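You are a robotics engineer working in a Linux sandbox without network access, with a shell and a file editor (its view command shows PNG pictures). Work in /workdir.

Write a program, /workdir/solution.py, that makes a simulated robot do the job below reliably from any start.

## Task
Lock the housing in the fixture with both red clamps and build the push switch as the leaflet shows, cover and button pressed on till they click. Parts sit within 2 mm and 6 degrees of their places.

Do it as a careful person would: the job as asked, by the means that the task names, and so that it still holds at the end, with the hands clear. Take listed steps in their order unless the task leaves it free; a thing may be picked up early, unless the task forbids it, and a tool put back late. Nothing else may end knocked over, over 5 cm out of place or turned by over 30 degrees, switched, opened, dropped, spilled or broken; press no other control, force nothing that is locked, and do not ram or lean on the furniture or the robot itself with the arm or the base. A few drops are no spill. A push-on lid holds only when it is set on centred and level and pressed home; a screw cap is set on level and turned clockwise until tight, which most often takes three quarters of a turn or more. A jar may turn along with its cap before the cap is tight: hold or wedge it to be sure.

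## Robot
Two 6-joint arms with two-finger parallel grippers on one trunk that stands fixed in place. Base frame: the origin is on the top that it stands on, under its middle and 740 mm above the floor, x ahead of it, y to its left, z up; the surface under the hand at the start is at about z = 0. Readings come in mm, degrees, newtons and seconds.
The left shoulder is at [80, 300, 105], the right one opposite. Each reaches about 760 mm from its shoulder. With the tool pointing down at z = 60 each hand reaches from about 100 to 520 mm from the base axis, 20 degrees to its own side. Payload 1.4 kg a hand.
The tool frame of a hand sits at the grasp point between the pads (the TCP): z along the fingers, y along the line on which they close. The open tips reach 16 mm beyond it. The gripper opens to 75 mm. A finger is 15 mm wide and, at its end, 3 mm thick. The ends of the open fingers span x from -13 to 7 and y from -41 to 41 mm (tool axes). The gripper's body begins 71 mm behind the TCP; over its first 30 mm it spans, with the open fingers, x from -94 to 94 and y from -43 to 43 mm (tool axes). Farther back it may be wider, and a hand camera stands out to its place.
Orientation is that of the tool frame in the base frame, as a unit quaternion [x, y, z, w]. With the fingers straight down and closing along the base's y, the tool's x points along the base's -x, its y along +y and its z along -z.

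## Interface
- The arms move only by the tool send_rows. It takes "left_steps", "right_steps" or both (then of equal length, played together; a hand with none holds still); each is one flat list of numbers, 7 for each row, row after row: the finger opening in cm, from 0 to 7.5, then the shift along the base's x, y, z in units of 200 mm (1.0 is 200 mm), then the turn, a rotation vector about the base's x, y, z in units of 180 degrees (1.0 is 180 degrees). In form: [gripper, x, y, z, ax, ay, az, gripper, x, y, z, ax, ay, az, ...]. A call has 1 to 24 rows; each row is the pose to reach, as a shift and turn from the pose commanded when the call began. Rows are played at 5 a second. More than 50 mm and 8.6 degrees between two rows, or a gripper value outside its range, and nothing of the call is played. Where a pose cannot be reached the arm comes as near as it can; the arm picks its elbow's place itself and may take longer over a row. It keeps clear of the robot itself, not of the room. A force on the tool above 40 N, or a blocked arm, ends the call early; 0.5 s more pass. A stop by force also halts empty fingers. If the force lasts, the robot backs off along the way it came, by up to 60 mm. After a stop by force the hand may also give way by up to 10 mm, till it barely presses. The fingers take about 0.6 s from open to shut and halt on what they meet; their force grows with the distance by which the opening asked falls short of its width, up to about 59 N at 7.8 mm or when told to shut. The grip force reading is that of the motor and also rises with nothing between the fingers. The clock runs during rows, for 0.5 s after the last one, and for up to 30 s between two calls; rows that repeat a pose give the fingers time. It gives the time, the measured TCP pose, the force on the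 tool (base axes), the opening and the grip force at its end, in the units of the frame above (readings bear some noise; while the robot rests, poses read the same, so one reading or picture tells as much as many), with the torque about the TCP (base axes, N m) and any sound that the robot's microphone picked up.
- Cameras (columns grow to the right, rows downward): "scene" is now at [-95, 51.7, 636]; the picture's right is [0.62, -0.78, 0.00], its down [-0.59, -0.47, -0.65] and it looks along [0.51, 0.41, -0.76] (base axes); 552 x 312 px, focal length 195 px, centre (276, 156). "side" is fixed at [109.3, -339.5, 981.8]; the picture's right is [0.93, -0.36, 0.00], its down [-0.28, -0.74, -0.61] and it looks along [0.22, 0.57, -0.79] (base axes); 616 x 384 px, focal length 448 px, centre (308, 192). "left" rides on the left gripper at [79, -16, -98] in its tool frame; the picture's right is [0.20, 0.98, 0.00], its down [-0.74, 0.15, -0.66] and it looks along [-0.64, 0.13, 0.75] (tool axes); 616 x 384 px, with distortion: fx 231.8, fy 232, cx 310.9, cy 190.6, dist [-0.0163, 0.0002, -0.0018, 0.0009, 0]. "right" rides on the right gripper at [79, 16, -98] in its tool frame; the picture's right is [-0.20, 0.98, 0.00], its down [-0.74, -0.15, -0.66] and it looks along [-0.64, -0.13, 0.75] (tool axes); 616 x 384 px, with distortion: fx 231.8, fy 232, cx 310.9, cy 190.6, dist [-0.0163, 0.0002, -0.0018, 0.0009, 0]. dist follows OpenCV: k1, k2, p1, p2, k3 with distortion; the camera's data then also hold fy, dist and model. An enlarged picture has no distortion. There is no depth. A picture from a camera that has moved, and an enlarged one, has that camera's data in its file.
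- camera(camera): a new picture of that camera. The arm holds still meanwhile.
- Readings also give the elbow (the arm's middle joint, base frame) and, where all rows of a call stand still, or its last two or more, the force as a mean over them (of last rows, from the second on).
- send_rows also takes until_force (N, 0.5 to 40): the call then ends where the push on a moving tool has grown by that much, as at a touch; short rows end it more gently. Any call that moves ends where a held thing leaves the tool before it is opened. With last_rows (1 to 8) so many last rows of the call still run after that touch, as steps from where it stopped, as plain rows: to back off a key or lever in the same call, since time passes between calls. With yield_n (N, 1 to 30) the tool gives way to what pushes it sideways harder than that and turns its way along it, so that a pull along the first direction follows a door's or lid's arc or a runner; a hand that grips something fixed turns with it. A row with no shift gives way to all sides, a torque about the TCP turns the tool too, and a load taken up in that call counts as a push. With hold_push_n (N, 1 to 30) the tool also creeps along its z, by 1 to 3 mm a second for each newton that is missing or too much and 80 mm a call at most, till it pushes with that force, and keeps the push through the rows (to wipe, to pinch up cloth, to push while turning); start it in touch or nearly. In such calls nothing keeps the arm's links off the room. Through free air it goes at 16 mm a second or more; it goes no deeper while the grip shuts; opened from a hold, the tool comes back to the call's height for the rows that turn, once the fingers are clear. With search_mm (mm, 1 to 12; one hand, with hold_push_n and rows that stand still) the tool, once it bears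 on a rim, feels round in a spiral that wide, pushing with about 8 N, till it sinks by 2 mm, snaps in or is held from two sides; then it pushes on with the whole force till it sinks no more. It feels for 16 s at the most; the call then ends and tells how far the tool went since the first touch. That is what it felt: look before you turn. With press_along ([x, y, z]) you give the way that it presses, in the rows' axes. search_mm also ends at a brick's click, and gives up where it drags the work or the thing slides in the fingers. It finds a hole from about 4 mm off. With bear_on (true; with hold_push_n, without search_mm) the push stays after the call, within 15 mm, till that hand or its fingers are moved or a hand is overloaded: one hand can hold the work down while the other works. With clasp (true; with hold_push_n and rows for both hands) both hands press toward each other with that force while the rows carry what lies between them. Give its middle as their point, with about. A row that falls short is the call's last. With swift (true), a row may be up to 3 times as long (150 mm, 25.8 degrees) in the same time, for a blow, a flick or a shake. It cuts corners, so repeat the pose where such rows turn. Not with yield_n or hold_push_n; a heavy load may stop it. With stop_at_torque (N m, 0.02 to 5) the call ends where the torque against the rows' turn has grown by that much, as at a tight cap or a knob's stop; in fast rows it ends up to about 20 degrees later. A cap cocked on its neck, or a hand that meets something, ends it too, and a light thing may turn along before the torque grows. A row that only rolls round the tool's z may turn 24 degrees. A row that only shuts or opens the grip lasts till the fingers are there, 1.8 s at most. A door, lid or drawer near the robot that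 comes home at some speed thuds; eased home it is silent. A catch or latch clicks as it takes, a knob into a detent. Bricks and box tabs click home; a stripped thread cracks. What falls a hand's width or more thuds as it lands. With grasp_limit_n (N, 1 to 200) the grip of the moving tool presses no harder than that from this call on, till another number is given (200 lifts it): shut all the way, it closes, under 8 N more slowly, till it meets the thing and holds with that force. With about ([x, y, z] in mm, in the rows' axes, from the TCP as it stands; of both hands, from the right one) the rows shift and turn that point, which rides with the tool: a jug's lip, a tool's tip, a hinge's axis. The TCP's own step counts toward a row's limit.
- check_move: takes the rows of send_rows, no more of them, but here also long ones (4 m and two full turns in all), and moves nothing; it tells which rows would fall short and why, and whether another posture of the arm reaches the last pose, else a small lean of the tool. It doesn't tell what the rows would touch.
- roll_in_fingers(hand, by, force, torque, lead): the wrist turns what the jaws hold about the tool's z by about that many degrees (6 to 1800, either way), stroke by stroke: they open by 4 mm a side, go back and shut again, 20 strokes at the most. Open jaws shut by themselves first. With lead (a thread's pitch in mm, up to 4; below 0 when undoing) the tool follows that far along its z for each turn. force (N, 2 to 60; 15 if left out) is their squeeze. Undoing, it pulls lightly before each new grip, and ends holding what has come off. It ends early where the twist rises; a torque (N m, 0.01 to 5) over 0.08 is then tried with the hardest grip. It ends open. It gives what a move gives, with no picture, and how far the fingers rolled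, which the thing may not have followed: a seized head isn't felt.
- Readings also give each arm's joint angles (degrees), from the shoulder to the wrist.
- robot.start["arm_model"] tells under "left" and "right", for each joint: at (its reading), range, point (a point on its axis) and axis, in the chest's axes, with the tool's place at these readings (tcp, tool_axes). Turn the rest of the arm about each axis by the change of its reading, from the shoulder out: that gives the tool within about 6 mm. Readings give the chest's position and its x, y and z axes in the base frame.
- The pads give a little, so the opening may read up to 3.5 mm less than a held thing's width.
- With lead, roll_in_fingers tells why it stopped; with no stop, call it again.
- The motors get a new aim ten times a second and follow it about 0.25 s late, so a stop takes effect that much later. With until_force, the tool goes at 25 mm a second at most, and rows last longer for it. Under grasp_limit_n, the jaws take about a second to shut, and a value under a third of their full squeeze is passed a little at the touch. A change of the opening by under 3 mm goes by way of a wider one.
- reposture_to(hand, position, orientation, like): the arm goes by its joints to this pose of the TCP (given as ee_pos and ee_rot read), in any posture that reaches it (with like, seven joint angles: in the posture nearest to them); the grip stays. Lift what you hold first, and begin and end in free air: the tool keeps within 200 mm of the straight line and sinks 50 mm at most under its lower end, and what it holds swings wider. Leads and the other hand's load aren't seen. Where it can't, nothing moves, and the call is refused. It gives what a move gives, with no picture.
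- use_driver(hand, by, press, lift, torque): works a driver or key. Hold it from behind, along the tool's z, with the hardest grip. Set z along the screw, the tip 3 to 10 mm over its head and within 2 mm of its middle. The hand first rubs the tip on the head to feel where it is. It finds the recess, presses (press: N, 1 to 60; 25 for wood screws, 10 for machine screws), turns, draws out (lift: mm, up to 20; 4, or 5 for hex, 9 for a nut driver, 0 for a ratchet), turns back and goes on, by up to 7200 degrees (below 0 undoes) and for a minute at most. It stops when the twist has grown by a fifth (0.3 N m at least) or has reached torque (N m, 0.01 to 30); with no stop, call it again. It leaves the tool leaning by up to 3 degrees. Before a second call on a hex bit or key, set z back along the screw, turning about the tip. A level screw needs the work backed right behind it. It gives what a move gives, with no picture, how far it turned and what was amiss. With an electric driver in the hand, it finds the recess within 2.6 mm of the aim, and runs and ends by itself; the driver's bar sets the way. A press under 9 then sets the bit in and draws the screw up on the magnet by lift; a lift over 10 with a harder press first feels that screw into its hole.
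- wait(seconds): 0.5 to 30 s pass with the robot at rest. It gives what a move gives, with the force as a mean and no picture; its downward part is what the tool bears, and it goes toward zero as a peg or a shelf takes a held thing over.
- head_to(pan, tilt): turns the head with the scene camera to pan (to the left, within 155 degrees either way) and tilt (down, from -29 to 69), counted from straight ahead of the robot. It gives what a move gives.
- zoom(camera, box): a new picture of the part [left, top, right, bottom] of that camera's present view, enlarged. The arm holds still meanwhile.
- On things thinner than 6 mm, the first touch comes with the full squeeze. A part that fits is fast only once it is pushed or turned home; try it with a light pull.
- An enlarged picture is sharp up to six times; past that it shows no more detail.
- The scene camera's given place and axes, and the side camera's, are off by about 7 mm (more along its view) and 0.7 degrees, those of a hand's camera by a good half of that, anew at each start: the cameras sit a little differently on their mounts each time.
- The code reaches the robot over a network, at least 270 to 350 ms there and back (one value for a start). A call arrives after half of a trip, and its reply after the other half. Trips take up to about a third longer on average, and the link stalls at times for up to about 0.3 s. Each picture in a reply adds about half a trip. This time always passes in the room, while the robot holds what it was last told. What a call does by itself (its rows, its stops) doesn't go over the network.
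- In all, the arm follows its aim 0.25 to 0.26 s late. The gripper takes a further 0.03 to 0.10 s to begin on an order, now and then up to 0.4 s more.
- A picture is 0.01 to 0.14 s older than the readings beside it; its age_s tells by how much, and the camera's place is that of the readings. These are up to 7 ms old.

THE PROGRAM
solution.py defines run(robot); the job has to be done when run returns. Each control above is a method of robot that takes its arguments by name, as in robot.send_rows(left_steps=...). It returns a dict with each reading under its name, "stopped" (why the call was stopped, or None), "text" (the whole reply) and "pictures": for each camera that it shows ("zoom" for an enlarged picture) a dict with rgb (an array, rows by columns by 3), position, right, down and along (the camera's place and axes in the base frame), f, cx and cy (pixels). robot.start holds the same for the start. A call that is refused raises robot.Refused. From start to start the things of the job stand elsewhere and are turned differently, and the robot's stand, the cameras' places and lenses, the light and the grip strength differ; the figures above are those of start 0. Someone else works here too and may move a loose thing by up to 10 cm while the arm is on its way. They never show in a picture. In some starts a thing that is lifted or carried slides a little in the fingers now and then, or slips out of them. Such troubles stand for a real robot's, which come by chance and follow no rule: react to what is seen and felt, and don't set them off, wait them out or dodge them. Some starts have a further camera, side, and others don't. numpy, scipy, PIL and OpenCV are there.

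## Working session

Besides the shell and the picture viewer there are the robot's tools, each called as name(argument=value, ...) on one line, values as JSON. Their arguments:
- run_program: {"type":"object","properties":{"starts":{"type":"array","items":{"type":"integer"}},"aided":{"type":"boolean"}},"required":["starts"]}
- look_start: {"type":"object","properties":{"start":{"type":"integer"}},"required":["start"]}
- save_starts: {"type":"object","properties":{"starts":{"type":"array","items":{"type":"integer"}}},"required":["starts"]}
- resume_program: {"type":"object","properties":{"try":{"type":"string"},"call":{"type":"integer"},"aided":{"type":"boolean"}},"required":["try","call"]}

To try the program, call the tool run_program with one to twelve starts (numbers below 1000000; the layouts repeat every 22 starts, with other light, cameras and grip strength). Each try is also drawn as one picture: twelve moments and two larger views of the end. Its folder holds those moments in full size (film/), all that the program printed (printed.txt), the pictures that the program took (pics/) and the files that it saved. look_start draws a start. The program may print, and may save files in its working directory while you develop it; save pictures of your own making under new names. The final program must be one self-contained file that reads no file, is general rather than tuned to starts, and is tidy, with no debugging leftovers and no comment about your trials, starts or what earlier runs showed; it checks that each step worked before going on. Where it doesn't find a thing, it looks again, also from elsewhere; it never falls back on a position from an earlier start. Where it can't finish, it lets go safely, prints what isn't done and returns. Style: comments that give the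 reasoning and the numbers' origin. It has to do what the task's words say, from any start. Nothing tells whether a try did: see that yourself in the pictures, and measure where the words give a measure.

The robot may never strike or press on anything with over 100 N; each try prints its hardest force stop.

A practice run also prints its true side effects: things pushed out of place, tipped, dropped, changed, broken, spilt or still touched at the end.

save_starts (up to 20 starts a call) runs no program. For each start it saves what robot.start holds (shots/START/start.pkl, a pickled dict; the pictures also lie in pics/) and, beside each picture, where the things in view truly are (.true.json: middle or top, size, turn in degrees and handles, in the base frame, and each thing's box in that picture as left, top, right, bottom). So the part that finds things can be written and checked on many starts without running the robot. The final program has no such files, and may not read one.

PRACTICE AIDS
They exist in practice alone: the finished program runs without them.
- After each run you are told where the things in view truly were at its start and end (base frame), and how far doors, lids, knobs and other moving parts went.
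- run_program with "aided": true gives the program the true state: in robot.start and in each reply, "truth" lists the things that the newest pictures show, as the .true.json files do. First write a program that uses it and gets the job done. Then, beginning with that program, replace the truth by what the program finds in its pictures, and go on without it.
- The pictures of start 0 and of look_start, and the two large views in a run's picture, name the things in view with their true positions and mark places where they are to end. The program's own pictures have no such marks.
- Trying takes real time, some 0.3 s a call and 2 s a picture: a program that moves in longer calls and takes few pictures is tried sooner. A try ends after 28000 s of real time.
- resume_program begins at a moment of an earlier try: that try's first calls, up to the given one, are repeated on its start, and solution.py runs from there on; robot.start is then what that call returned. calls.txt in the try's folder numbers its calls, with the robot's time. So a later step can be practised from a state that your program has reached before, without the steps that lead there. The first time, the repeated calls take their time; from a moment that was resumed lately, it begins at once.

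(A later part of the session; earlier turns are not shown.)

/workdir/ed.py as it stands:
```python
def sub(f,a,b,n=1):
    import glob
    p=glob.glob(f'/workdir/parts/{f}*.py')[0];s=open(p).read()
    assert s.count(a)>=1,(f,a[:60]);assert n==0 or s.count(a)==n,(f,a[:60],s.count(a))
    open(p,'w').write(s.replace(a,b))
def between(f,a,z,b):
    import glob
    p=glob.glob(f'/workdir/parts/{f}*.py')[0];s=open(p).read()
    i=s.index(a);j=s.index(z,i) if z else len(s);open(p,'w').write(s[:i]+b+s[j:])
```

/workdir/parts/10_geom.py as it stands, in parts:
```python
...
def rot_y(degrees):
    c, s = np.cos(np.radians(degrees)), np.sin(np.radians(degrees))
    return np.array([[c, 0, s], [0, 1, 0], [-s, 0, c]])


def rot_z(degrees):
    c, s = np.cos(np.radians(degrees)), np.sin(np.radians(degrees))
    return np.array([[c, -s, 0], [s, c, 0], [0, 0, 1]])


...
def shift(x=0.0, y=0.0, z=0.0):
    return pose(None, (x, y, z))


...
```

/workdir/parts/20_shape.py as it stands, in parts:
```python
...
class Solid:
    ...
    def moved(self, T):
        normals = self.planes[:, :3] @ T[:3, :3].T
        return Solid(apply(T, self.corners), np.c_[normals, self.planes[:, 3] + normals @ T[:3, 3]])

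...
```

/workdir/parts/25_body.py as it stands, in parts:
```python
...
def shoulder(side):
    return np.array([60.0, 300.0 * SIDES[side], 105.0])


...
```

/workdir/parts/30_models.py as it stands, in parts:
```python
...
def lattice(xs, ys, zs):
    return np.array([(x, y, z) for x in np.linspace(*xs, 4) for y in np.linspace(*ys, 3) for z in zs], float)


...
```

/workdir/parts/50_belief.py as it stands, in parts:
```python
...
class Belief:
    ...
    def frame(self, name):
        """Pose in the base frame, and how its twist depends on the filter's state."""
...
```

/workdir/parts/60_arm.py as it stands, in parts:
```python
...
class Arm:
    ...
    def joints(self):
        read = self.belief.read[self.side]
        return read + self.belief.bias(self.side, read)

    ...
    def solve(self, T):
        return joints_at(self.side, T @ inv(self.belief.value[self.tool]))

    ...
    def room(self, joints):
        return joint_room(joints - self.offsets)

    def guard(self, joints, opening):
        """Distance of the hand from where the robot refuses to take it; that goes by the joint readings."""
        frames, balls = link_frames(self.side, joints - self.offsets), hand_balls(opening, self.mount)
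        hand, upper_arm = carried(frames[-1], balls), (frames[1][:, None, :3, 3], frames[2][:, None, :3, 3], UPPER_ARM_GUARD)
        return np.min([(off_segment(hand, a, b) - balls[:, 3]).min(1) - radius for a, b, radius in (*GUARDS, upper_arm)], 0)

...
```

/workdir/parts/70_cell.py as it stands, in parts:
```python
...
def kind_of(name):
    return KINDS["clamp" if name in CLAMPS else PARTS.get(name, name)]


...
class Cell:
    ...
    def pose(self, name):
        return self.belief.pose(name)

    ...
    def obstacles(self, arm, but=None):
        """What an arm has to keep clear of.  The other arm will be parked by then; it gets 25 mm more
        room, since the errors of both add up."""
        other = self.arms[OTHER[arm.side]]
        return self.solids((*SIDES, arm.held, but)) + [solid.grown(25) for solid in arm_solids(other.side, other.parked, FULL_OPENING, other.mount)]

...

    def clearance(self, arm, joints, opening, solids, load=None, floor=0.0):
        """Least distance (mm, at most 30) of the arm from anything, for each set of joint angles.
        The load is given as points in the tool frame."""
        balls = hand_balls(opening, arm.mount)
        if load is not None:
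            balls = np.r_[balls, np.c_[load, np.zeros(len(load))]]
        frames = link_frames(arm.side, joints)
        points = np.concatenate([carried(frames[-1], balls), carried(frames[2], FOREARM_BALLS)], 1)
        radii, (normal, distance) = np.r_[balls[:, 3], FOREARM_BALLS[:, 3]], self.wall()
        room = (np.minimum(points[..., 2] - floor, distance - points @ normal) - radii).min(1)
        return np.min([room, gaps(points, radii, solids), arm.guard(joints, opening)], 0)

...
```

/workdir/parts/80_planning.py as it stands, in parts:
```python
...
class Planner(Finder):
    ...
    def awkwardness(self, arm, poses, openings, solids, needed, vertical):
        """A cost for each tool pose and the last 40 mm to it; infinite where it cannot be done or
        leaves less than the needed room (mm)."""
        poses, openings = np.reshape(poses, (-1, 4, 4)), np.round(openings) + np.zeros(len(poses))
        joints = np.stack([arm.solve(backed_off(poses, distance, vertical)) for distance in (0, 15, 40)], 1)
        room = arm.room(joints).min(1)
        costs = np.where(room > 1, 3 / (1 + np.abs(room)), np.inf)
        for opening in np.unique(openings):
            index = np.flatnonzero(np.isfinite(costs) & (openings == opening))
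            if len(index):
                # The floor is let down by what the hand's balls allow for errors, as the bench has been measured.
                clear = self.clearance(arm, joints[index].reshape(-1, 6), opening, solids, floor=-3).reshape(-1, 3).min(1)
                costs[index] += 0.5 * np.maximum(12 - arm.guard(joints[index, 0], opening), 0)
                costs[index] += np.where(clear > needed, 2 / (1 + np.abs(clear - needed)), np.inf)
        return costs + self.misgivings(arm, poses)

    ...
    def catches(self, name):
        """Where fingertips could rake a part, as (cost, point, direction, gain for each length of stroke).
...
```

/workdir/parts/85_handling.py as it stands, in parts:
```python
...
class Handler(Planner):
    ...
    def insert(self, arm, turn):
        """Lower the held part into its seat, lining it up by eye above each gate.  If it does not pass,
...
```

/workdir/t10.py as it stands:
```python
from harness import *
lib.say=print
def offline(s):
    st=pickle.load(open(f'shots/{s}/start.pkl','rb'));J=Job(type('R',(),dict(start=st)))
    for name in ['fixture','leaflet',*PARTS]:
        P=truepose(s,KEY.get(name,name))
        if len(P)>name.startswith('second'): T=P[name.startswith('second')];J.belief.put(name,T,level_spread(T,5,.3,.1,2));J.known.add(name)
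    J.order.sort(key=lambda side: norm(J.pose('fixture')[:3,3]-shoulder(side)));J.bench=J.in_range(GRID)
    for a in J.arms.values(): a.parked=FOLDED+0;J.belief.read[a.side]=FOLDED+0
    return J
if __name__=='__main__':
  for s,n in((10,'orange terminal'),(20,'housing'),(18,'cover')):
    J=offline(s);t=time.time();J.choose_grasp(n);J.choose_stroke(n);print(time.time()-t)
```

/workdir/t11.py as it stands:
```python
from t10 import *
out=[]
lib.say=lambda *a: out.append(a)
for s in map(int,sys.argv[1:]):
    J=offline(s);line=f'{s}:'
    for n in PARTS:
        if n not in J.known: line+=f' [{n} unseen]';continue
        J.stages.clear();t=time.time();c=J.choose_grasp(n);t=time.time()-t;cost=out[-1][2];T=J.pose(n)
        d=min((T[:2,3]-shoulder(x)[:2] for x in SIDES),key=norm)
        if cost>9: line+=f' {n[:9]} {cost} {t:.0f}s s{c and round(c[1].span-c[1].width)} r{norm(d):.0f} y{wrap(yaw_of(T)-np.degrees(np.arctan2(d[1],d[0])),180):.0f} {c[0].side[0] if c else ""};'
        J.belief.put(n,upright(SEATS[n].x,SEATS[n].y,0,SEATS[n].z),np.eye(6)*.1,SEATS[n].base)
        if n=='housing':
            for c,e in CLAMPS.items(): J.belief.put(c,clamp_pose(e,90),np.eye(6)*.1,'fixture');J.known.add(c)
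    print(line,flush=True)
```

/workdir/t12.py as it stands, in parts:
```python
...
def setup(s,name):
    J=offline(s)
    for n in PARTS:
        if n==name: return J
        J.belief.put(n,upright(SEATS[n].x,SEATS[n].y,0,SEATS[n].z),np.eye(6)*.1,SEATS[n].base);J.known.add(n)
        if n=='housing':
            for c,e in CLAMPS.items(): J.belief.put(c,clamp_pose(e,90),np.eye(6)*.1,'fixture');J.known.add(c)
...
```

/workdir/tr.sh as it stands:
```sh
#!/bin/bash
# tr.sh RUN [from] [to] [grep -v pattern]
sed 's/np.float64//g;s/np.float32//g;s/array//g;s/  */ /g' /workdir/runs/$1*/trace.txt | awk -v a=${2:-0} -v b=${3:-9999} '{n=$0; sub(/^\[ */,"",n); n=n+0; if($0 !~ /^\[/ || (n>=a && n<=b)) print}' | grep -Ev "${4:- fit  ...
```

```bash
cd /workdir && cat > v/q.py <<'EOF'
import sys;sys.path.insert(0,'/workdir')
from t12 import *
J=setup(8,'contact unit');name='contact unit';T=J.pose(name);arm=J.arms['left'];own=[s.moved(T) for s in kind_of(name).shape.solids];solids=J.obstacles(arm,name);tips=lattice((-6, 6), (-2.8, 2.8), [TIP])
for cost,point,way,gains in J.catches(name):
    x,y,_=point-shoulder('left')
    turns=[(p,r,rot_z(np.degrees(np.arctan2(y, x))) @ rot_y(p) @ rot_z(r) @ DOWN) for p in range(-40,51,10) for r in range(-112,113,16)]
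    poses=np.array([pose(R, point - R @ tips[(tips @ R[2]).argmin()]) for _,_,R in turns]);q=arm.solve(poses);u=np.flatnonzero(arm.room(q)>0)
    c1=J.clearance(arm,arm.solve(shift(z=10)@poses[u]),0,own);c2=J.clearance(arm,q[u],0,solids,floor=-4);k=np.argmax(np.minimum(c1,c2))
    print(round(cost,1),point,way,gains,len(u),turns[u[k]][:2],c1[k].round(1),c2[k].round(1),arm.guard(q[u[k]][None],0))
EOF
python3 v/q.py
```

```text
0.0 [100.63 353.81  23.  ] [0.5  0.87 0.  ] [  0.    22.44  44.9   67.37  89.84 105.7  120.68 135.66] 100 (40, -96) -10.2 -9.7 [-7.58]
0.0 [ 95.81 359.14  23.  ] [0.77 0.64 0.  ] [  0.    26.07  46.38  59.83  73.33  94.76 102.28 126.81] 102 (40, -96) -14.7 -12.3 [-12.14]
2.0 [106.31 348.22  23.  ] [0.5  0.87 0.  ] [  0.    22.44  44.9   67.37  89.84 105.7  120.68 135.66] 100 (30, -96) -5.2 -5.1 [-5.11]
2.0 [ 94.94 359.41  23.  ] [0.5  0.87 0.  ] [  0.    22.44  44.9   67.37  89.84 105.7  120.68 135.66] 102 (40, -96) -15.5 -13.0 [-12.97]
2.0 [100.35 353.72  23.  ] [0.77 0.64 0.  ] [  0.    26.07  46.38  59.83  73.33  94.76 102.28 126.81] 100 (40, -96) -10.5 -9.9 [-7.83]
2.0 [ 90.49 363.92  23.  ] [0.77 0.64 0.  ] [  0.    26.07  46.38  59.83  73.33  94.76 102.28 126.81] 101 (40, -96) -19.6 -17.2 [-17.22]
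0.0 [ 90.45 364.48  23.  ] [0.94 0.34 0.  ] [ 0.   26.8  36.52  0.    0.    0.    0.    0.  ] 102 (50, -96) -19.4 -19.1 [-16.5]
0.0 [ 87.13 372.    23.  ] [1. 0. 0.] [ 0.   24.45 28.91  0.    0.    0.    0.    0.  ] 106 (50, -96) -22.4 -19.8 [-19.78]
0.0 [ 92.33 378.84  23.  ] [ 0.94 -0.34  0.  ] [ 0.   19.2  22.76  0.    0.    0.    0.    0.  ] 104 (50, -96) -17.4 -14.7 [-14.68]
0.0 [ 96.57 384.21  23.  ] [ 0.77 -0.64  0.  ] [ 0.   11.56 18.41  0.    0.    0.    0.    0.  ] 104 (50, -96) -13.0 -10.1 [-10.14]
2.0 [ 98.16 357.91  23.  ] [0.94 0.34 0.  ] [ 0.   26.8  36.52  0.    0.    0.    0.    0.  ] 101 (40, -96) -12.4 -12.3 [-9.86]
2.0 [ 93.08 374.8   23.  ] [0.94 0.34 0.  ] [ 0.   26.8  36.52  0.    0.    0.    0.    0.  ] 105 (50, -96) -16.7 -14.0 [-14.04]
2.0 [ 95.13 362.52  23.  ] [1. 0. 0.] [ 0.   24.45 28.91  0.    0.    0.    0.    0.  ] 102 (40, -96) -15.2 -12.8 [-12.79]
2.0 [ 97.13 381.48  23.  ] [1. 0. 0.] [ 0.   24.45 28.91  0.    0.    0.    0.    0.  ] 104 (50, -96) -12.7 -10.0 [-10.02]
2.0 [ 90.14 369.88  23.  ] [ 0.94 -0.34  0.  ] [ 0.   19.2  22.76  0.    0.    0.    0.    0.  ] 105 (50, -96) -19.6 -16.8 [-16.85]
2.0 [ 99.23 386.09  23.  ] [ 0.94 -0.34  0.  ] [ 0.   19.2  22.76  0.    0.    0.    0.    0.  ] 104 (50, -96) -10.2 -8.2 [-7.53]
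2.0 [ 91.58 378.27  23.  ] [ 0.77 -0.64  0.  ] [ 0.   11.56 18.41  0.    0.    0.    0.    0.  ] 105 (50, -96) -18.1 -15.4 [-15.44]
2.0 [102.32 389.51  23.  ] [ 0.77 -0.64  0.  ] [ 0.   11.56 18.41  0.    0.    0.    0.    0.  ] 105 (50, -96) -6.4 -6.5 [-4.08]
```

```bash
cd /workdir && python3 - <<'EOF'
from ed import *
sub('70','def clearance(self, arm, joints, opening, solids, load=None, floor=0.0):','def clearance(self, arm, joints, opening, solids, load=None, floor=0.0, daring=0.0):')
sub('70','''        The load is given as points in the tool frame."""''','''        The load is given as points in the tool frame; the robot's guards count less by the daring."""''')
sub('70','arm.guard(joints, opening)], 0)','arm.guard(joints, opening) + daring], 0)')
sub('80','''as the bench has been measured.
                clear = self.clearance(arm, joints[index].reshape(-1, 6), opening, solids, floor=-3).reshape(-1, 3).min(1)
                costs[index] += 0.5 * np.maximum(12 - arm.guard(joints[index, 0], opening), 0)
''','''as the bench has been measured.
                # A guard is only roughly known, and at worst the robot refuses the move, so it may be tried.
                clear = self.clearance(arm, joints[index].reshape(-1, 6), opening, solids, floor=-3, daring=14).reshape(-1, 3).min(1)
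                costs[index] += 0.6 * np.maximum(12 - arm.guard(joints[index, 0], opening), 0)
''')
EOF
python3 t11.py 8
```

```text
8: contact u 20.0 24s s0 r89 y81 l; first cor 12.7 5s s0 r301 y70 l; second co 11.6 4s s0 r393 y-78 l;
```

run_program(starts=[20,21,8,10,16,18])

```text
start 20: the program ran to its end; ended at 1386 s after 527 calls; force stops 0; side effects: none; picture: runs/035_start20/film.png
truly, at the start (base frame, mm): long switch housing middle [781.0, 487.0, 11.0], turned -98.0 degrees; orange mains terminal middle [630.0, 487.0, 13.0], turned -120.0 degrees; green load terminal middle [293.0, 262.0, 13.0], turned -3.0 degrees; contact unit middle [589.0, 591.0, 20.0], turned 27.0 degrees; cord grip middle [418.0, 132.0, 12.0], turned -41.0 degrees; cord grip middle [299.0, 5.0, 12.0], turned -170.0 degrees; pilot lamp middle [377.0, 416.0, 16.0], turned 137.0 degrees; switch cover middle [155.0, 74.0, 10.0], turned -130.0 degrees; button cap middle [212.0, -80.0, 8.0], turned -138.0 degrees; left swing clamp middle [442.0, 270.0, 83.0], turned to 0.0 degrees (shut 90.0, open 0.0); right swing clamp middle [324.0, 152.0, 83.0], turned to 0.0 degrees (shut 90.0, open 0.0); leaflet middle [574.0, -31.0, 133.0], turned -140.0 degrees
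truly, at the end (base frame, mm): long switch housing middle [386.0, 208.0, 73.0], turned -135.0 degrees; orange mains terminal middle [406.0, 237.0, 82.0], turned -135.0 degrees; green load terminal middle [357.0, 190.0, 82.0], turned -135.0 degrees; contact unit middle [381.0, 213.0, 89.0], turned -135.0 degrees; cord grip middle [374.0, 172.0, 81.0], turned 45.0 degrees; cord grip middle [422.0, 221.0, 81.0], turned -135.0 degrees; pilot lamp middle [398.0, 197.0, 85.0], turned 86.0 degrees; switch cover middle [386.0, 208.0, 89.0], turned -135.0 degrees; button cap middle [381.0, 213.0, 109.0], turned -82.0 degrees; left swing clamp middle [442.0, 265.0, 83.0], turned to 90.0 degrees (shut 90.0, open 0.0); right swing clamp middle [329.0, 152.0, 83.0], turned to 90.0 degrees (shut 90.0, open 0.0)
truly, parts that move: left swing clamp turns from 90 (shut) to 0 (open) degrees: 0 at the start, 0 to 90 on the way, 90 at the end; right swing clamp turns from 90 (shut) to 0 (open) degrees: 0 at the start, 0 to 90 on the way, 90 at the end
setback: the housing is not where it was
setback: the housing is not where it was
setback: the housing is not where it was
setback: the housing is not where it was
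setback: the housing is not where it was
setback: the housing is not where it was
setback: the housing is not where it was
setback: the orange terminal is not where it was
setback: the cover is not where it was
the switch is built and clamped

start 21: the program ran to its end; ended at 881 s after 374 calls; force stops 1, the hardest at 40 N; side effects: none; picture: runs/035_start21/film.png
truly, at the start (base frame, mm): long switch housing middle [265.0, -337.0, 11.0], turned -86.0 degrees; orange mains terminal middle [-11.0, -94.0, 13.0], turned -75.0 degrees; green load terminal middle [290.0, -33.0, 13.0], turned 147.0 degrees; contact unit middle [133.0, 119.0, 20.0], turned 149.0 degrees; cord grip middle [425.0, -326.0, 12.0], turned -113.0 degrees; cord grip middle [578.0, -489.0, 12.0], turned -96.0 degrees; pilot lamp middle [150.0, -17.0, 16.0], turned 141.0 degrees; switch cover middle [670.0, -380.0, 10.0], turned 62.0 degrees; button cap middle [504.0, -503.0, 8.0], turned 36.0 degrees; leaflet middle [550.0, -4.0, 133.0], turned -48.0 degrees; left swing clamp middle [225.0, -124.0, 83.0], turned to 0.0 degrees (shut 90.0, open 0.0); right swing clamp middle [343.0, -242.0, 83.0], turned to 0.0 degrees (shut 90.0, open 0.0)
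truly, at the end (base frame, mm): long switch housing middle [286.0, -180.0, 73.0], turned -45.0 degrees; orange mains terminal middle [257.0, -161.0, 82.0], turned -45.0 degrees; green load terminal middle [305.0, -210.0, 82.0], turned -45.0 degrees; contact unit middle [281.0, -185.0, 89.0], turned -45.0 degrees; cord grip middle [274.0, -144.0, 81.0], turned -45.0 degrees; cord grip middle [323.0, -193.0, 81.0], turned -45.0 degrees; pilot lamp middle [298.0, -169.0, 85.0], turned 104.0 degrees; switch cover middle [286.0, -180.0, 89.0], turned -45.0 degrees; button cap middle [281.0, -185.0, 109.0], turned 84.0 degrees; right swing clamp middle [343.0, -236.0, 83.0], turned to 90.0 degrees (shut 90.0, open 0.0); left swing clamp middle [230.0, -124.0, 83.0], turned to 90.0 degrees (shut 90.0, open 0.0)
truly, parts that move: left swing clamp turns from 90 (shut) to 0 (open) degrees: 0 at the start, 0 to 90 on the way, 90 at the end; right swing clamp turns from 90 (shut) to 0 (open) degrees: 0 at the start, 0 to 90 on the way, 90 at the end
setback: the right arm reports: out of reach
setback: the right arm reports: stopped in row 12 (right hand): the force on the tool passed its limit at 40 N (the readings are from after the stop); the commanded pose is now the measured one
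setback: a move is beyond the right arm's joints
the switch is built and clamped

start 8: the program ran to its end; ended at 812 s after 226 calls; force stops 0; side effects: none; picture: runs/035_start8/film.png
truly, at the start (base frame, mm): long switch housing middle [206.0, 488.0, 11.0], turned 30.0 degrees; orange mains terminal middle [401.0, 570.0, 13.0], turned -87.0 degrees; green load terminal middle [146.0, 52.0, 13.0], turned 20.0 degrees; contact unit middle [113.0, 372.0, 20.0], turned 135.0 degrees; cord grip middle [352.0, -226.0, 12.0], turned 84.0 degrees; cord grip middle [428.0, -163.0, 12.0], turned -58.0 degrees; pilot lamp middle [324.0, 356.0, 16.0], turned -137.0 degrees; switch cover middle [-15.0, 151.0, 10.0], turned -36.0 degrees; button cap middle [217.0, -97.0, 8.0], turned -14.0 degrees; left swing clamp middle [221.0, 303.0, 83.0], turned to 0.0 degrees (shut 90.0, open 0.0); leaflet middle [461.0, 259.0, 133.0], turned -94.0 degrees; right swing clamp middle [221.0, 137.0, 83.0], turned to 0.0 degrees (shut 90.0, open 0.0)
truly, at the end (base frame, mm): long switch housing middle [225.0, 220.0, 73.0], turned -90.0 degrees; orange mains terminal middle [401.0, 570.0, 13.0], turned -87.0 degrees; green load terminal middle [146.0, 52.0, 13.0], turned 20.0 degrees; contact unit middle [113.0, 372.0, 20.0], turned 135.0 degrees; cord grip middle [352.0, -226.0, 12.0], turned 84.0 degrees; cord grip middle [428.0, -163.0, 12.0], turned -58.0 degrees; pilot lamp middle [324.0, 356.0, 16.0], turned -137.0 degrees; switch cover middle [-15.0, 151.0, 10.0], turned -36.0 degrees; button cap middle [217.0, -97.0, 8.0], turned -14.0 degrees; left swing clamp middle [225.0, 299.0, 83.0], turned to 90.0 degrees (shut 90.0, open 0.0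); right swing clamp middle [225.0, 141.0, 83.0], turned to 90.0 degrees (shut 90.0, open 0.0); leaflet middle [461.0, 259.0, 133.0], turned -94.0 degrees
truly, parts that move: left swing clamp turns from 90 (shut) to 0 (open) degrees: 0 at the start, 0 to 90 on the way, 90 at the end; right swing clamp turns from 90 (shut) to 0 (open) degrees: 0 at the start, 0 to 90 on the way, 90 at the end
setback: the left arm reports: out of reach
setback: the left arm reports: out of reach
setback: the left arm reports: out of reach
setback: the left arm reports: out of reach
setback: the left arm reports: out of reach
setback: a move is beyond the left arm's joints
setback: a move is beyond the left arm's joints
setback: a move is beyond the left arm's joints
setback: a move is beyond the left arm's joints
setback: a move is beyond the left arm's joints
setback: a move is beyond the left arm's joints
setback: a move is beyond the left arm's joints
setback: a move is beyond the left arm's joints
setback: a move is beyond the left arm's joints
setback: a move is beyond the left arm's joints
setback: a move is beyond the left arm's joints
setback: a move is beyond the left arm's joints
setback: a move is beyond the left arm's joints
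setback: a move is beyond the left arm's joints
setback: a move is beyond the left arm's joints
setback: a move is beyond the left arm's joints
setback: a move is beyond the left arm's joints
setback: a move is beyond the left arm's joints
setback: a move is beyond the left arm's joints
setback: a move is beyond the left arm's joints
not done: contact unit, orange terminal, green terminal, first cord grip, second cord grip, lamp, cover, button

start 10: the program ran to its end; ended at 980 s after 400 calls; force stops 0; side effects: none; picture: runs/035_start10/film.png
truly, at the start (base frame, mm): long switch housing middle [558.0, 455.0, 11.0], turned 94.0 degrees; orange mains terminal middle [812.0, 404.0, 13.0], turned 11.0 degrees; green load terminal middle [390.0, 60.0, 13.0], turned 74.0 degrees; contact unit middle [682.0, 376.0, 20.0], turned 84.0 degrees; cord grip middle [422.0, 103.0, 12.0], turned 1.0 degrees; cord grip middle [145.0, 61.0, 12.0], turned -1.0 degrees; pilot lamp middle [356.0, 468.0, 16.0], turned -160.0 degrees; switch cover middle [203.0, 242.0, 10.0], turned -52.0 degrees; button cap middle [192.0, -159.0, 8.0], turned 95.0 degrees; left swing clamp middle [442.0, 270.0, 83.0], turned to 0.0 degrees (shut 90.0, open 0.0); leaflet middle [580.0, -26.0, 133.0], turned -144.0 degrees; right swing clamp middle [324.0, 152.0, 83.0], turned to 0.0 degrees (shut 90.0, open 0.0)
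truly, at the end (base frame, mm): long switch housing middle [386.0, 209.0, 73.0], turned -135.0 degrees; orange mains terminal middle [405.0, 238.0, 82.0], turned -135.0 degrees; green load terminal middle [357.0, 190.0, 82.0], turned -135.0 degrees; contact unit middle [381.0, 214.0, 89.0], turned -135.0 degrees; cord grip middle [374.0, 173.0, 81.0], turned 45.0 degrees; cord grip middle [422.0, 221.0, 81.0], turned 45.0 degrees; pilot lamp middle [398.0, 197.0, 85.0], turned 156.0 degrees; switch cover middle [386.0, 209.0, 89.0], turned -135.0 degrees; button cap middle [381.0, 214.0, 109.0], turned -172.0 degrees; left swing clamp middle [442.0, 265.0, 83.0], turned to 90.0 degrees (shut 90.0, open 0.0); right swing clamp middle [329.0, 152.0, 83.0], turned to 90.0 degrees (shut 90.0, open 0.0)
truly, parts that move: left swing clamp turns from 90 (shut) to 0 (open) degrees: 0 at the start, 0 to 90 on the way, 90 at the end; right swing clamp turns from 90 (shut) to 0 (open) degrees: 0 at the start, 0 to 90 on the way, 90 at the end
setback: the housing is not where it was
the switch is built and clamped

start 16: the program ran to its end; ended at 1394 s after 530 calls; force stops 0; side effects: none; picture: runs/035_start16/film.png
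truly, at the start (base frame, mm): long switch housing middle [331.0, 396.0, 11.0], turned 20.0 degrees; orange mains terminal middle [547.0, 194.0, 13.0], turned -17.0 degrees; green load terminal middle [381.0, 85.0, 15.0], turned -103.0 degrees; contact unit middle [518.0, 344.0, 20.0], turned -15.0 degrees; cord grip middle [211.0, 219.0, 12.0], turned -107.0 degrees; cord grip middle [193.0, 120.0, 12.0], turned 23.0 degrees; pilot lamp middle [460.0, 264.0, 16.0], turned 93.0 degrees; switch cover middle [153.0, -112.0, 10.0], turned -108.0 degrees; button cap middle [182.0, -236.0, 8.0], turned -148.0 degrees; left swing clamp middle [371.0, 199.0, 83.0], turned to 0.0 degrees (shut 90.0, open 0.0); leaflet middle [449.0, -127.0, 133.0], turned -103.0 degrees; right swing clamp middle [253.0, 82.0, 83.0], turned to 0.0 degrees (shut 90.0, open 0.0)
truly, at the end (base frame, mm): long switch housing middle [315.0, 138.0, 73.0], turned -135.0 degrees; orange mains terminal middle [334.0, 167.0, 82.0], turned -135.0 degrees; green load terminal middle [286.0, 119.0, 82.0], turned -135.0 degrees; contact unit middle [310.0, 142.0, 89.0], turned -135.0 degrees; cord grip middle [303.0, 102.0, 81.0], turned -135.0 degrees; cord grip middle [351.0, 150.0, 81.0], turned -135.0 degrees; pilot lamp middle [327.0, 126.0, 85.0], turned -104.0 degrees; switch cover middle [315.0, 138.0, 89.0], turned -135.0 degrees; button cap middle [310.0, 142.0, 109.0], turned -106.0 degrees; left swing clamp middle [371.0, 194.0, 83.0], turned to 90.0 degrees (shut 90.0, open 0.0); right swing clamp middle [259.0, 82.0, 83.0], turned to 90.0 degrees (shut 90.0, open 0.0)
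truly, parts that move: left swing clamp turns from 90 (shut) to 0 (open) degrees: 0 at the start, 0 to 90 on the way, 90 at the end; right swing clamp turns from 90 (shut) to 0 (open) degrees: 0 at the start, 0 to 90 on the way, 90 at the end
setback: the lamp is not where it was
setback: the lamp is not where it was
setback: the lamp is not where it was
setback: the lamp is not where it was
setback: the lamp is not where it was
setback: the lamp is not where it was
setback: the lamp is not where it was
setback: the lamp is not where it was
setback: the lamp is not where it was
the switch is built and clamped

start 18: the program ran to its end; ended at 1022 s after 430 calls; force stops 0; side effects: none; picture: runs/035_start18/film.png
truly, at the start (base frame, mm): long switch housing middle [97.0, 98.0, 11.0], turned 58.0 degrees; orange mains terminal middle [197.0, -207.0, 13.0], turned 85.0 degrees; green load terminal middle [525.0, -251.0, 13.0], turned 175.0 degrees; contact unit middle [127.0, -131.0, 20.0], turned 63.0 degrees; cord grip middle [369.0, -42.0, 12.0], turned 34.0 degrees; cord grip middle [733.0, -338.0, 12.0], turned 58.0 degrees; pilot lamp middle [155.0, 186.0, 16.0], turned 5.0 degrees; switch cover middle [767.0, -407.0, 10.0], turned -141.0 degrees; button cap middle [301.0, -515.0, 8.0], turned 90.0 degrees; right swing clamp middle [413.0, -242.0, 83.0], turned to 0.0 degrees (shut 90.0, open 0.0); left swing clamp middle [296.0, -124.0, 83.0], turned to 0.0 degrees (shut 90.0, open 0.0); leaflet middle [601.0, -60.0, 133.0], turned -44.0 degrees
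truly, at the end (base frame, mm): long switch housing middle [357.0, -180.0, 73.0], turned -45.0 degrees; orange mains terminal middle [328.0, -161.0, 82.0], turned -45.0 degrees; green load terminal middle [376.0, -210.0, 82.0], turned -45.0 degrees; contact unit middle [352.0, -185.0, 89.0], turned -45.0 degrees; cord grip middle [392.0, -193.0, 81.0], turned 135.0 degrees; cord grip middle [345.0, -145.0, 81.0], turned 135.0 degrees; pilot lamp middle [369.0, -169.0, 85.0], turned -35.0 degrees; switch cover middle [357.0, -180.0, 89.0], turned -45.0 degrees; button cap middle [352.0, -185.0, 109.0], turned 141.0 degrees; right swing clamp middle [413.0, -236.0, 83.0], turned to 90.0 degrees (shut 90.0, open 0.0); left swing clamp middle [301.0, -124.0, 83.0], turned to 90.0 degrees (shut 90.0, open 0.0)
truly, parts that move: right swing clamp turns from 90 (shut) to 0 (open) degrees: 0 at the start, 0 to 90 on the way, 90 at the end; left swing clamp turns from 90 (shut) to 0 (open) degrees: 0 at the start, 0 to 90 on the way, 90 at the end
setback: the fingers did not close on the second cord grip
the switch is built and clamped
```

View /workdir/runs/035_start21/film.png

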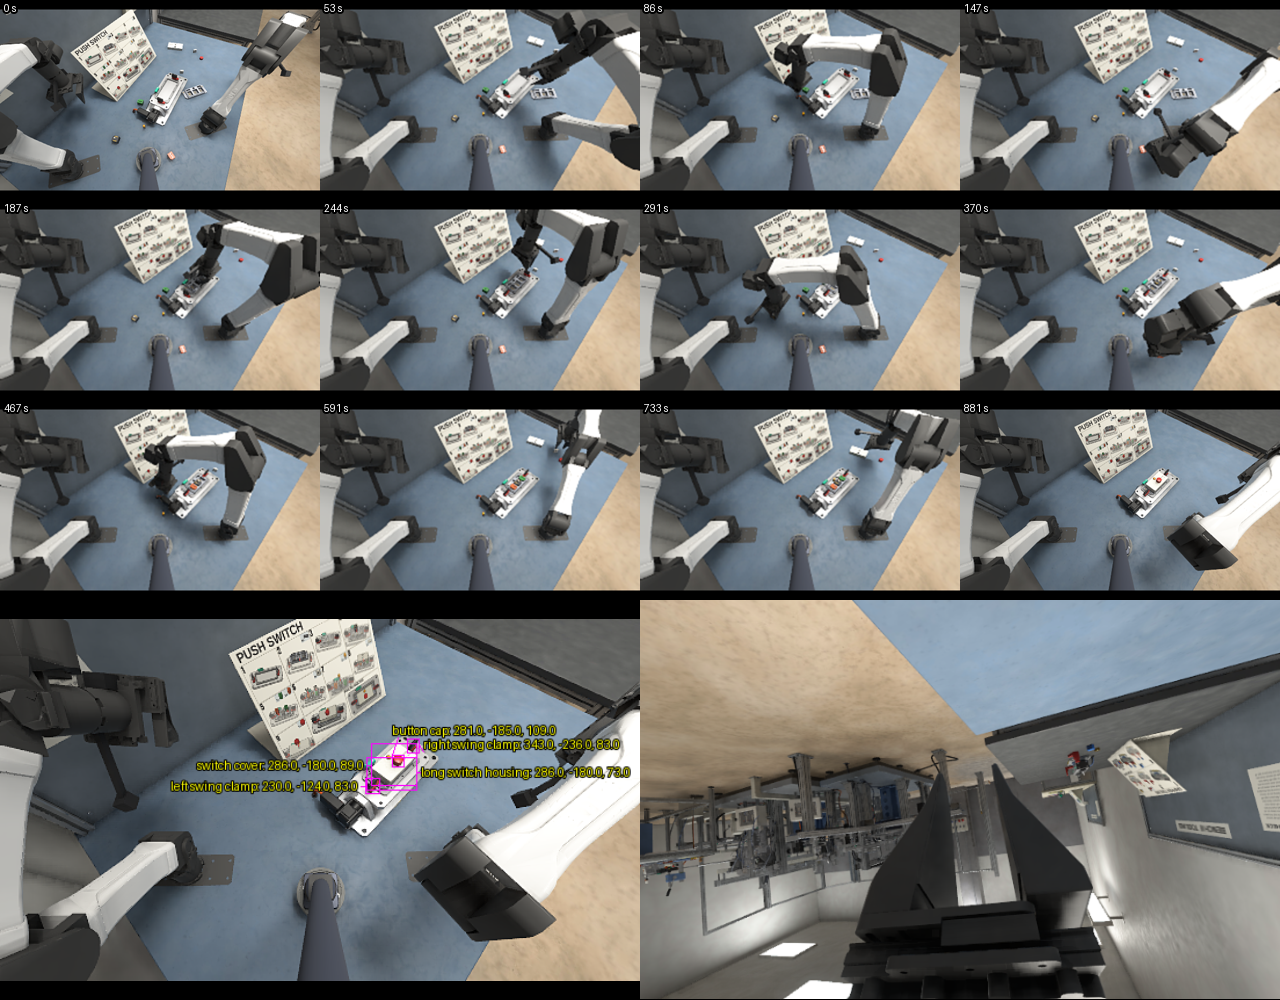

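```bash
cd /workdir; ./tr.sh 035_start21 40 400 " fit | route | settle |hints|inspect|FIND|FOUND|plates" | cut -c1-170
```

```text
[ 46] ADVANCE housing clock 146.5
[ 46] choice housing 0.9 ('right', '(0.0 0.0 22.9 | 0.0 180.0 0.0)', '(0.0 0.0 0.0 | 0.0 0.0 0.0)', (75.0))
[ 55] closed 55.7 56.0 56.0
[ 57] ADVANCE housing clock 176.6
[ 57] deliver housing 1.2395068191660719 inf False
[ 65] entry (0.4 0.6 5.0 | 1.4 -1.3 0.3)
[ 66] down (0.0 0.1 62.3 | 0.4 -0.0 0.1) 14.8 []
[ 67] seen (-0.3 -0.5 62.9 | 0.1 -0.1 -0.1)
[ 71] seat housing (-0.1 0.2 0.1 | -0.2 -0.4 -0.2)
[ 71] ADVANCE left clamp clock 207.1
[ 78] TEXT send_rows None heard: click
[ 79] turned (-84.2 0.5 0.7 | 0.6 -0.1 90.2) [2.3, 6.8, 3.9] ['heard: click']
[ 83] clamp left clamp 90.26463070782887
[ 83] ADVANCE right clamp clock 236.5
[ 92] TEXT send_rows None heard: click
[ 93] turned (83.8 -1.5 -0.5 | 0.0 -0.2 -90.6) [7.7, -0.7, 2.5] ['heard: click']
[ 97] clamp right clamp 90.03961793749816
[ 97] ADVANCE contact unit clock 266.6
[ 97] choice contact unit 1.2 ('right', '(-0.0 -0.0 31.4 | 180.0 -0.0 0.0)', '(0.0 0.0 0.0 | 0.0 0.0 0.0)', (48.0))
[106] closed 27.9 29.0 29.0
[108] ADVANCE contact unit clock 291.2
[108] deliver contact unit 0.7766881609324826 inf False
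[116] entry (0.1 1.1 4.8 | 1.6 -0.0 0.0)
[117] down (0.4 -1.3 7.2 | 0.1 -0.4 0.2) 13.5 []
[118] seen (-0.5 -0.4 7.5 | -0.5 0.3 0.2)
[122] seat contact unit (-0.0 0.2 0.3 | -0.4 0.5 -0.0)
[122] ADVANCE orange terminal clock 323.0
[122] choice orange terminal 11.0 ('right', '(-0.0 -2.0 32.2 | -122.0 122.0 10.7)', '(0.0 0.0 0.0 | 0.0 0.0 0.0)', (34.0))
[123] TEXT send_rows None right hand out of reach, approached as far as the arm can: row 17 (row 17: the arm would meet the robot's body; short by 16.0 mm and 7.0 degrees
[123] SETBACK the right arm reports: out of reach 
[124] ADVANCE orange terminal clock 333.0
[124] choice orange terminal 11.5 ('right', '(-0.0 -3.9 32.5 | -116.4 -116.4 -20.5)', '(0.0 0.0 0.0 | 0.0 0.0 0.0)', (42.0))
[133] closed 21.4 22.0 22.0
[135] ADVANCE orange terminal clock 361.8
[135] deliver orange terminal inf 9.430174789867142 (-40.0 -120.0 0.0 | 0.0 0.0 90.0)
[143] ADVANCE orange terminal clock 382.3
[143] choice orange terminal 1.1 ('right', '(-0.0 -0.0 31.4 | 127.3 -127.3 -0.0)', '(0.0 0.0 0.0 | 0.0 0.0 0.0)', (42.0))
[153] closed 21.2 22.0 22.0
[155] ADVANCE orange terminal clock 407.8
[155] deliver orange terminal 0.7012977807127082 inf False
[167] entry (0.1 0.3 5.3 | 1.1 -0.6 0.1)
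[168] down (-0.4 -1.4 6.0 | -0.2 0.1 -0.0) 14.3 []
[169] seen (0.1 -0.2 6.8 | 0.0 0.0 -0.2)
[173] seat orange terminal (-0.5 -0.1 -0.5 | -0.5 0.0 0.3)
[173] ADVANCE green terminal clock 449.9
[173] choice green terminal 1.2 ('right', '(-0.0 -0.0 31.4 | 180.0 -0.0 0.0)', '(0.0 0.0 0.0 | 0.0 0.0 0.0)', (48.0))
[174] TEXT send_rows stopped in row 12 (right hand): the force on the tool passed its limit at 40 N (the readings are from after the stop); the commanded pose is now the 
[174] SETBACK the right arm reports: stopped in row 12 (right hand): the force on the tool passed its limit at 40 N (the readings are from after the stop); the commanded 
[175] ADVANCE green terminal clock 459.7
[175] choice green terminal 1.4 ('right', '(-2.0 -0.0 32.2 | 0.0 170.0 0.0)', '(0.0 0.0 0.0 | 0.0 0.0 0.0)', (48.0))
[181] closed 28.1 29.0 29.0
[183] ADVANCE green terminal clock 476.1
[183] deliver green terminal 0.7245478320236973 inf False
[196] entry (0.5 -0.3 5.6 | 1.2 -0.8 -0.1)
[197] down (-0.1 -0.5 6.6 | 0.1 -0.0 0.2) 11.7 []
[198] seen (-0.3 -0.7 7.3 | -0.4 0.4 0.3)
[202] seat green terminal (-0.0 -0.1 -0.2 | -0.3 -0.1 0.7)
[202] ADVANCE first cord grip clock 519.4
[202] choice first cord grip 1.3 ('right', '(0.0 -0.0 30.9 | 127.3 127.3 0.0)', '(0.0 0.0 0.0 | 0.0 0.0 0.0)', (42.0))
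[208] closed 21.3 22.0 22.0
[210] ADVANCE first cord grip clock 536.0
[210] deliver first cord grip 1.525640768441862 inf False
[228] entry (-0.0 -0.7 3.8 | -0.9 0.5 -0.3)
[229] down (0.6 1.3 6.9 | 0.5 0.1 0.2) 12.9 []
[230] seen (-0.2 1.3 8.1 | 0.8 0.2 0.3)
[234] seat first cord grip (0.1 -0.0 0.1 | 0.1 0.4 179.9)
[234] ADVANCE second cord grip clock 583.2
[234] choice second cord grip 2.4 ('right', '(0.0 3.9 32.0 | 116.4 116.4 -20.5)', '(0.0 0.0 0.0 | 0.0 0.0 0.0)', (42.0))
[236] SETBACK a move is beyond the right arm's joints 
[237] ADVANCE second cord grip clock 594.6
[237] choice second cord grip 6.7 ('right', '(0.0 5.7 31.8 | 110.4 110.4 -29.6)', '(0.0 0.0 0.0 | 0.0 0.0 0.0)', (42.0))
[249] closed 21.1 22.0 22.0
[251] ADVANCE second cord grip clock 614.6
[251] deliver second cord grip 2.1640689078564557 inf False
[256] entry (-0.2 -0.7 3.1 | -0.6 0.3 0.3)
[257] down (0.6 0.8 6.3 | -0.4 0.1 0.1) 14.5 []
[258] seen (0.3 1.6 7.4 | 2.4 -0.0 0.0)
[262] seat second cord grip (0.2 0.0 1.2 | 0.8 1.3 179.6)
[262] ADVANCE lamp clock 640.8
[262] choice lamp 1.2 ('right', '(0.0 0.0 35.4 | 127.3 -127.3 -0.0)', '(0.0 0.0 0.0 | 0.0 0.0 0.0)', (32.0))
[272] closed 10.8 11.6 11.6
[274] ADVANCE lamp clock 665.4
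[274] deliver lamp 0.7105871151275989 inf False
[289] entry (-0.1 0.7 3.5 | 0.8 -0.7 0.5)
[290] down (0.0 -0.1 4.2 | -0.1 -0.1 0.2) 10.7 []
[291] seen (0.7 0.8 4.7 | 0.5 -0.2 0.0)
[295] seat lamp (0.4 -0.2 -1.3 | 0.3 -0.2 -0.0)
[295] ADVANCE cover clock 705.7
[295] choice cover inf False
[295] stroke cover -4.751612502803047 ('right', '(698.8 -381.7 32.8 | 136.8 79.5 33.5)', ([ -12., 64., -53., -42., 2., -109.]), ([-105., 0., 0.]), ([ 24.79, -36.27, 19.44
[301] raked (3.4 -0.1 9.2 | -0.1 0.5 0.2) -0.4
[302] ADVANCE cover clock 729.8
[304] ADVANCE cover clock 732.4
[304] choice cover 1.6 ('right', '(-2.0 0.0 22.2 | 179.3 -0.0 15.7)', '(0.0 0.0 0.0 | 0.0 0.0 0.0)', (75.0))
[316] closed 55.8 56.0 56.0
[318] ADVANCE cover clock 756.4
[318] deliver cover 0.7353994730084746 inf False
[324] entry (0.3 -0.1 4.1 | 0.5 0.4 -0.3)
[325] down (0.3 -1.8 22.8 | -2.0 0.3 -0.3) -1.0 []
[326] seen (-0.4 -1.1 22.7 | -1.8 0.3 -0.4)
[341] entry (-0.5 0.7 3.5 | 0.9 -0.2 0.3)
[342] TEXT send_rows None heard: snap
[342] down (0.3 -0.8 16.2 | -0.4 -0.1 0.3) 12.0 ['heard: snap']
[346] seat cover (0.1 0.1 -0.2 | -0.7 0.6 0.1)
[346] ADVANCE button clock 814.8
[346] choice button 1.2 ('right', '(-1.7 1.0 20.2 | 44.1 164.5 -3.9)', '(0.0 0.0 0.0 | 0.0 0.0 0.0)', (44.0))
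[355] closed 22.7 24.0 24.0
[357] ADVANCE button clock 839.9
[357] deliver button 0.6779737470725054 inf False
[367] entry (0.3 0.2 3.5 | -0.5 -1.4 0.1)
[368] down (0.8 -0.0 35.8 | -0.1 -0.3 0.1) 10.4 []
[369] TEXT send_rows None heard: snap
[369] push 6 (-2.1 -9.8 115.5 | -84.8 148.1 8.5) 13.9 ['heard: snap']
[373] seat button (-0.4 0.3 -0.1 | 0.1 -1.3 90.1)
[374] END clock 881.2
```

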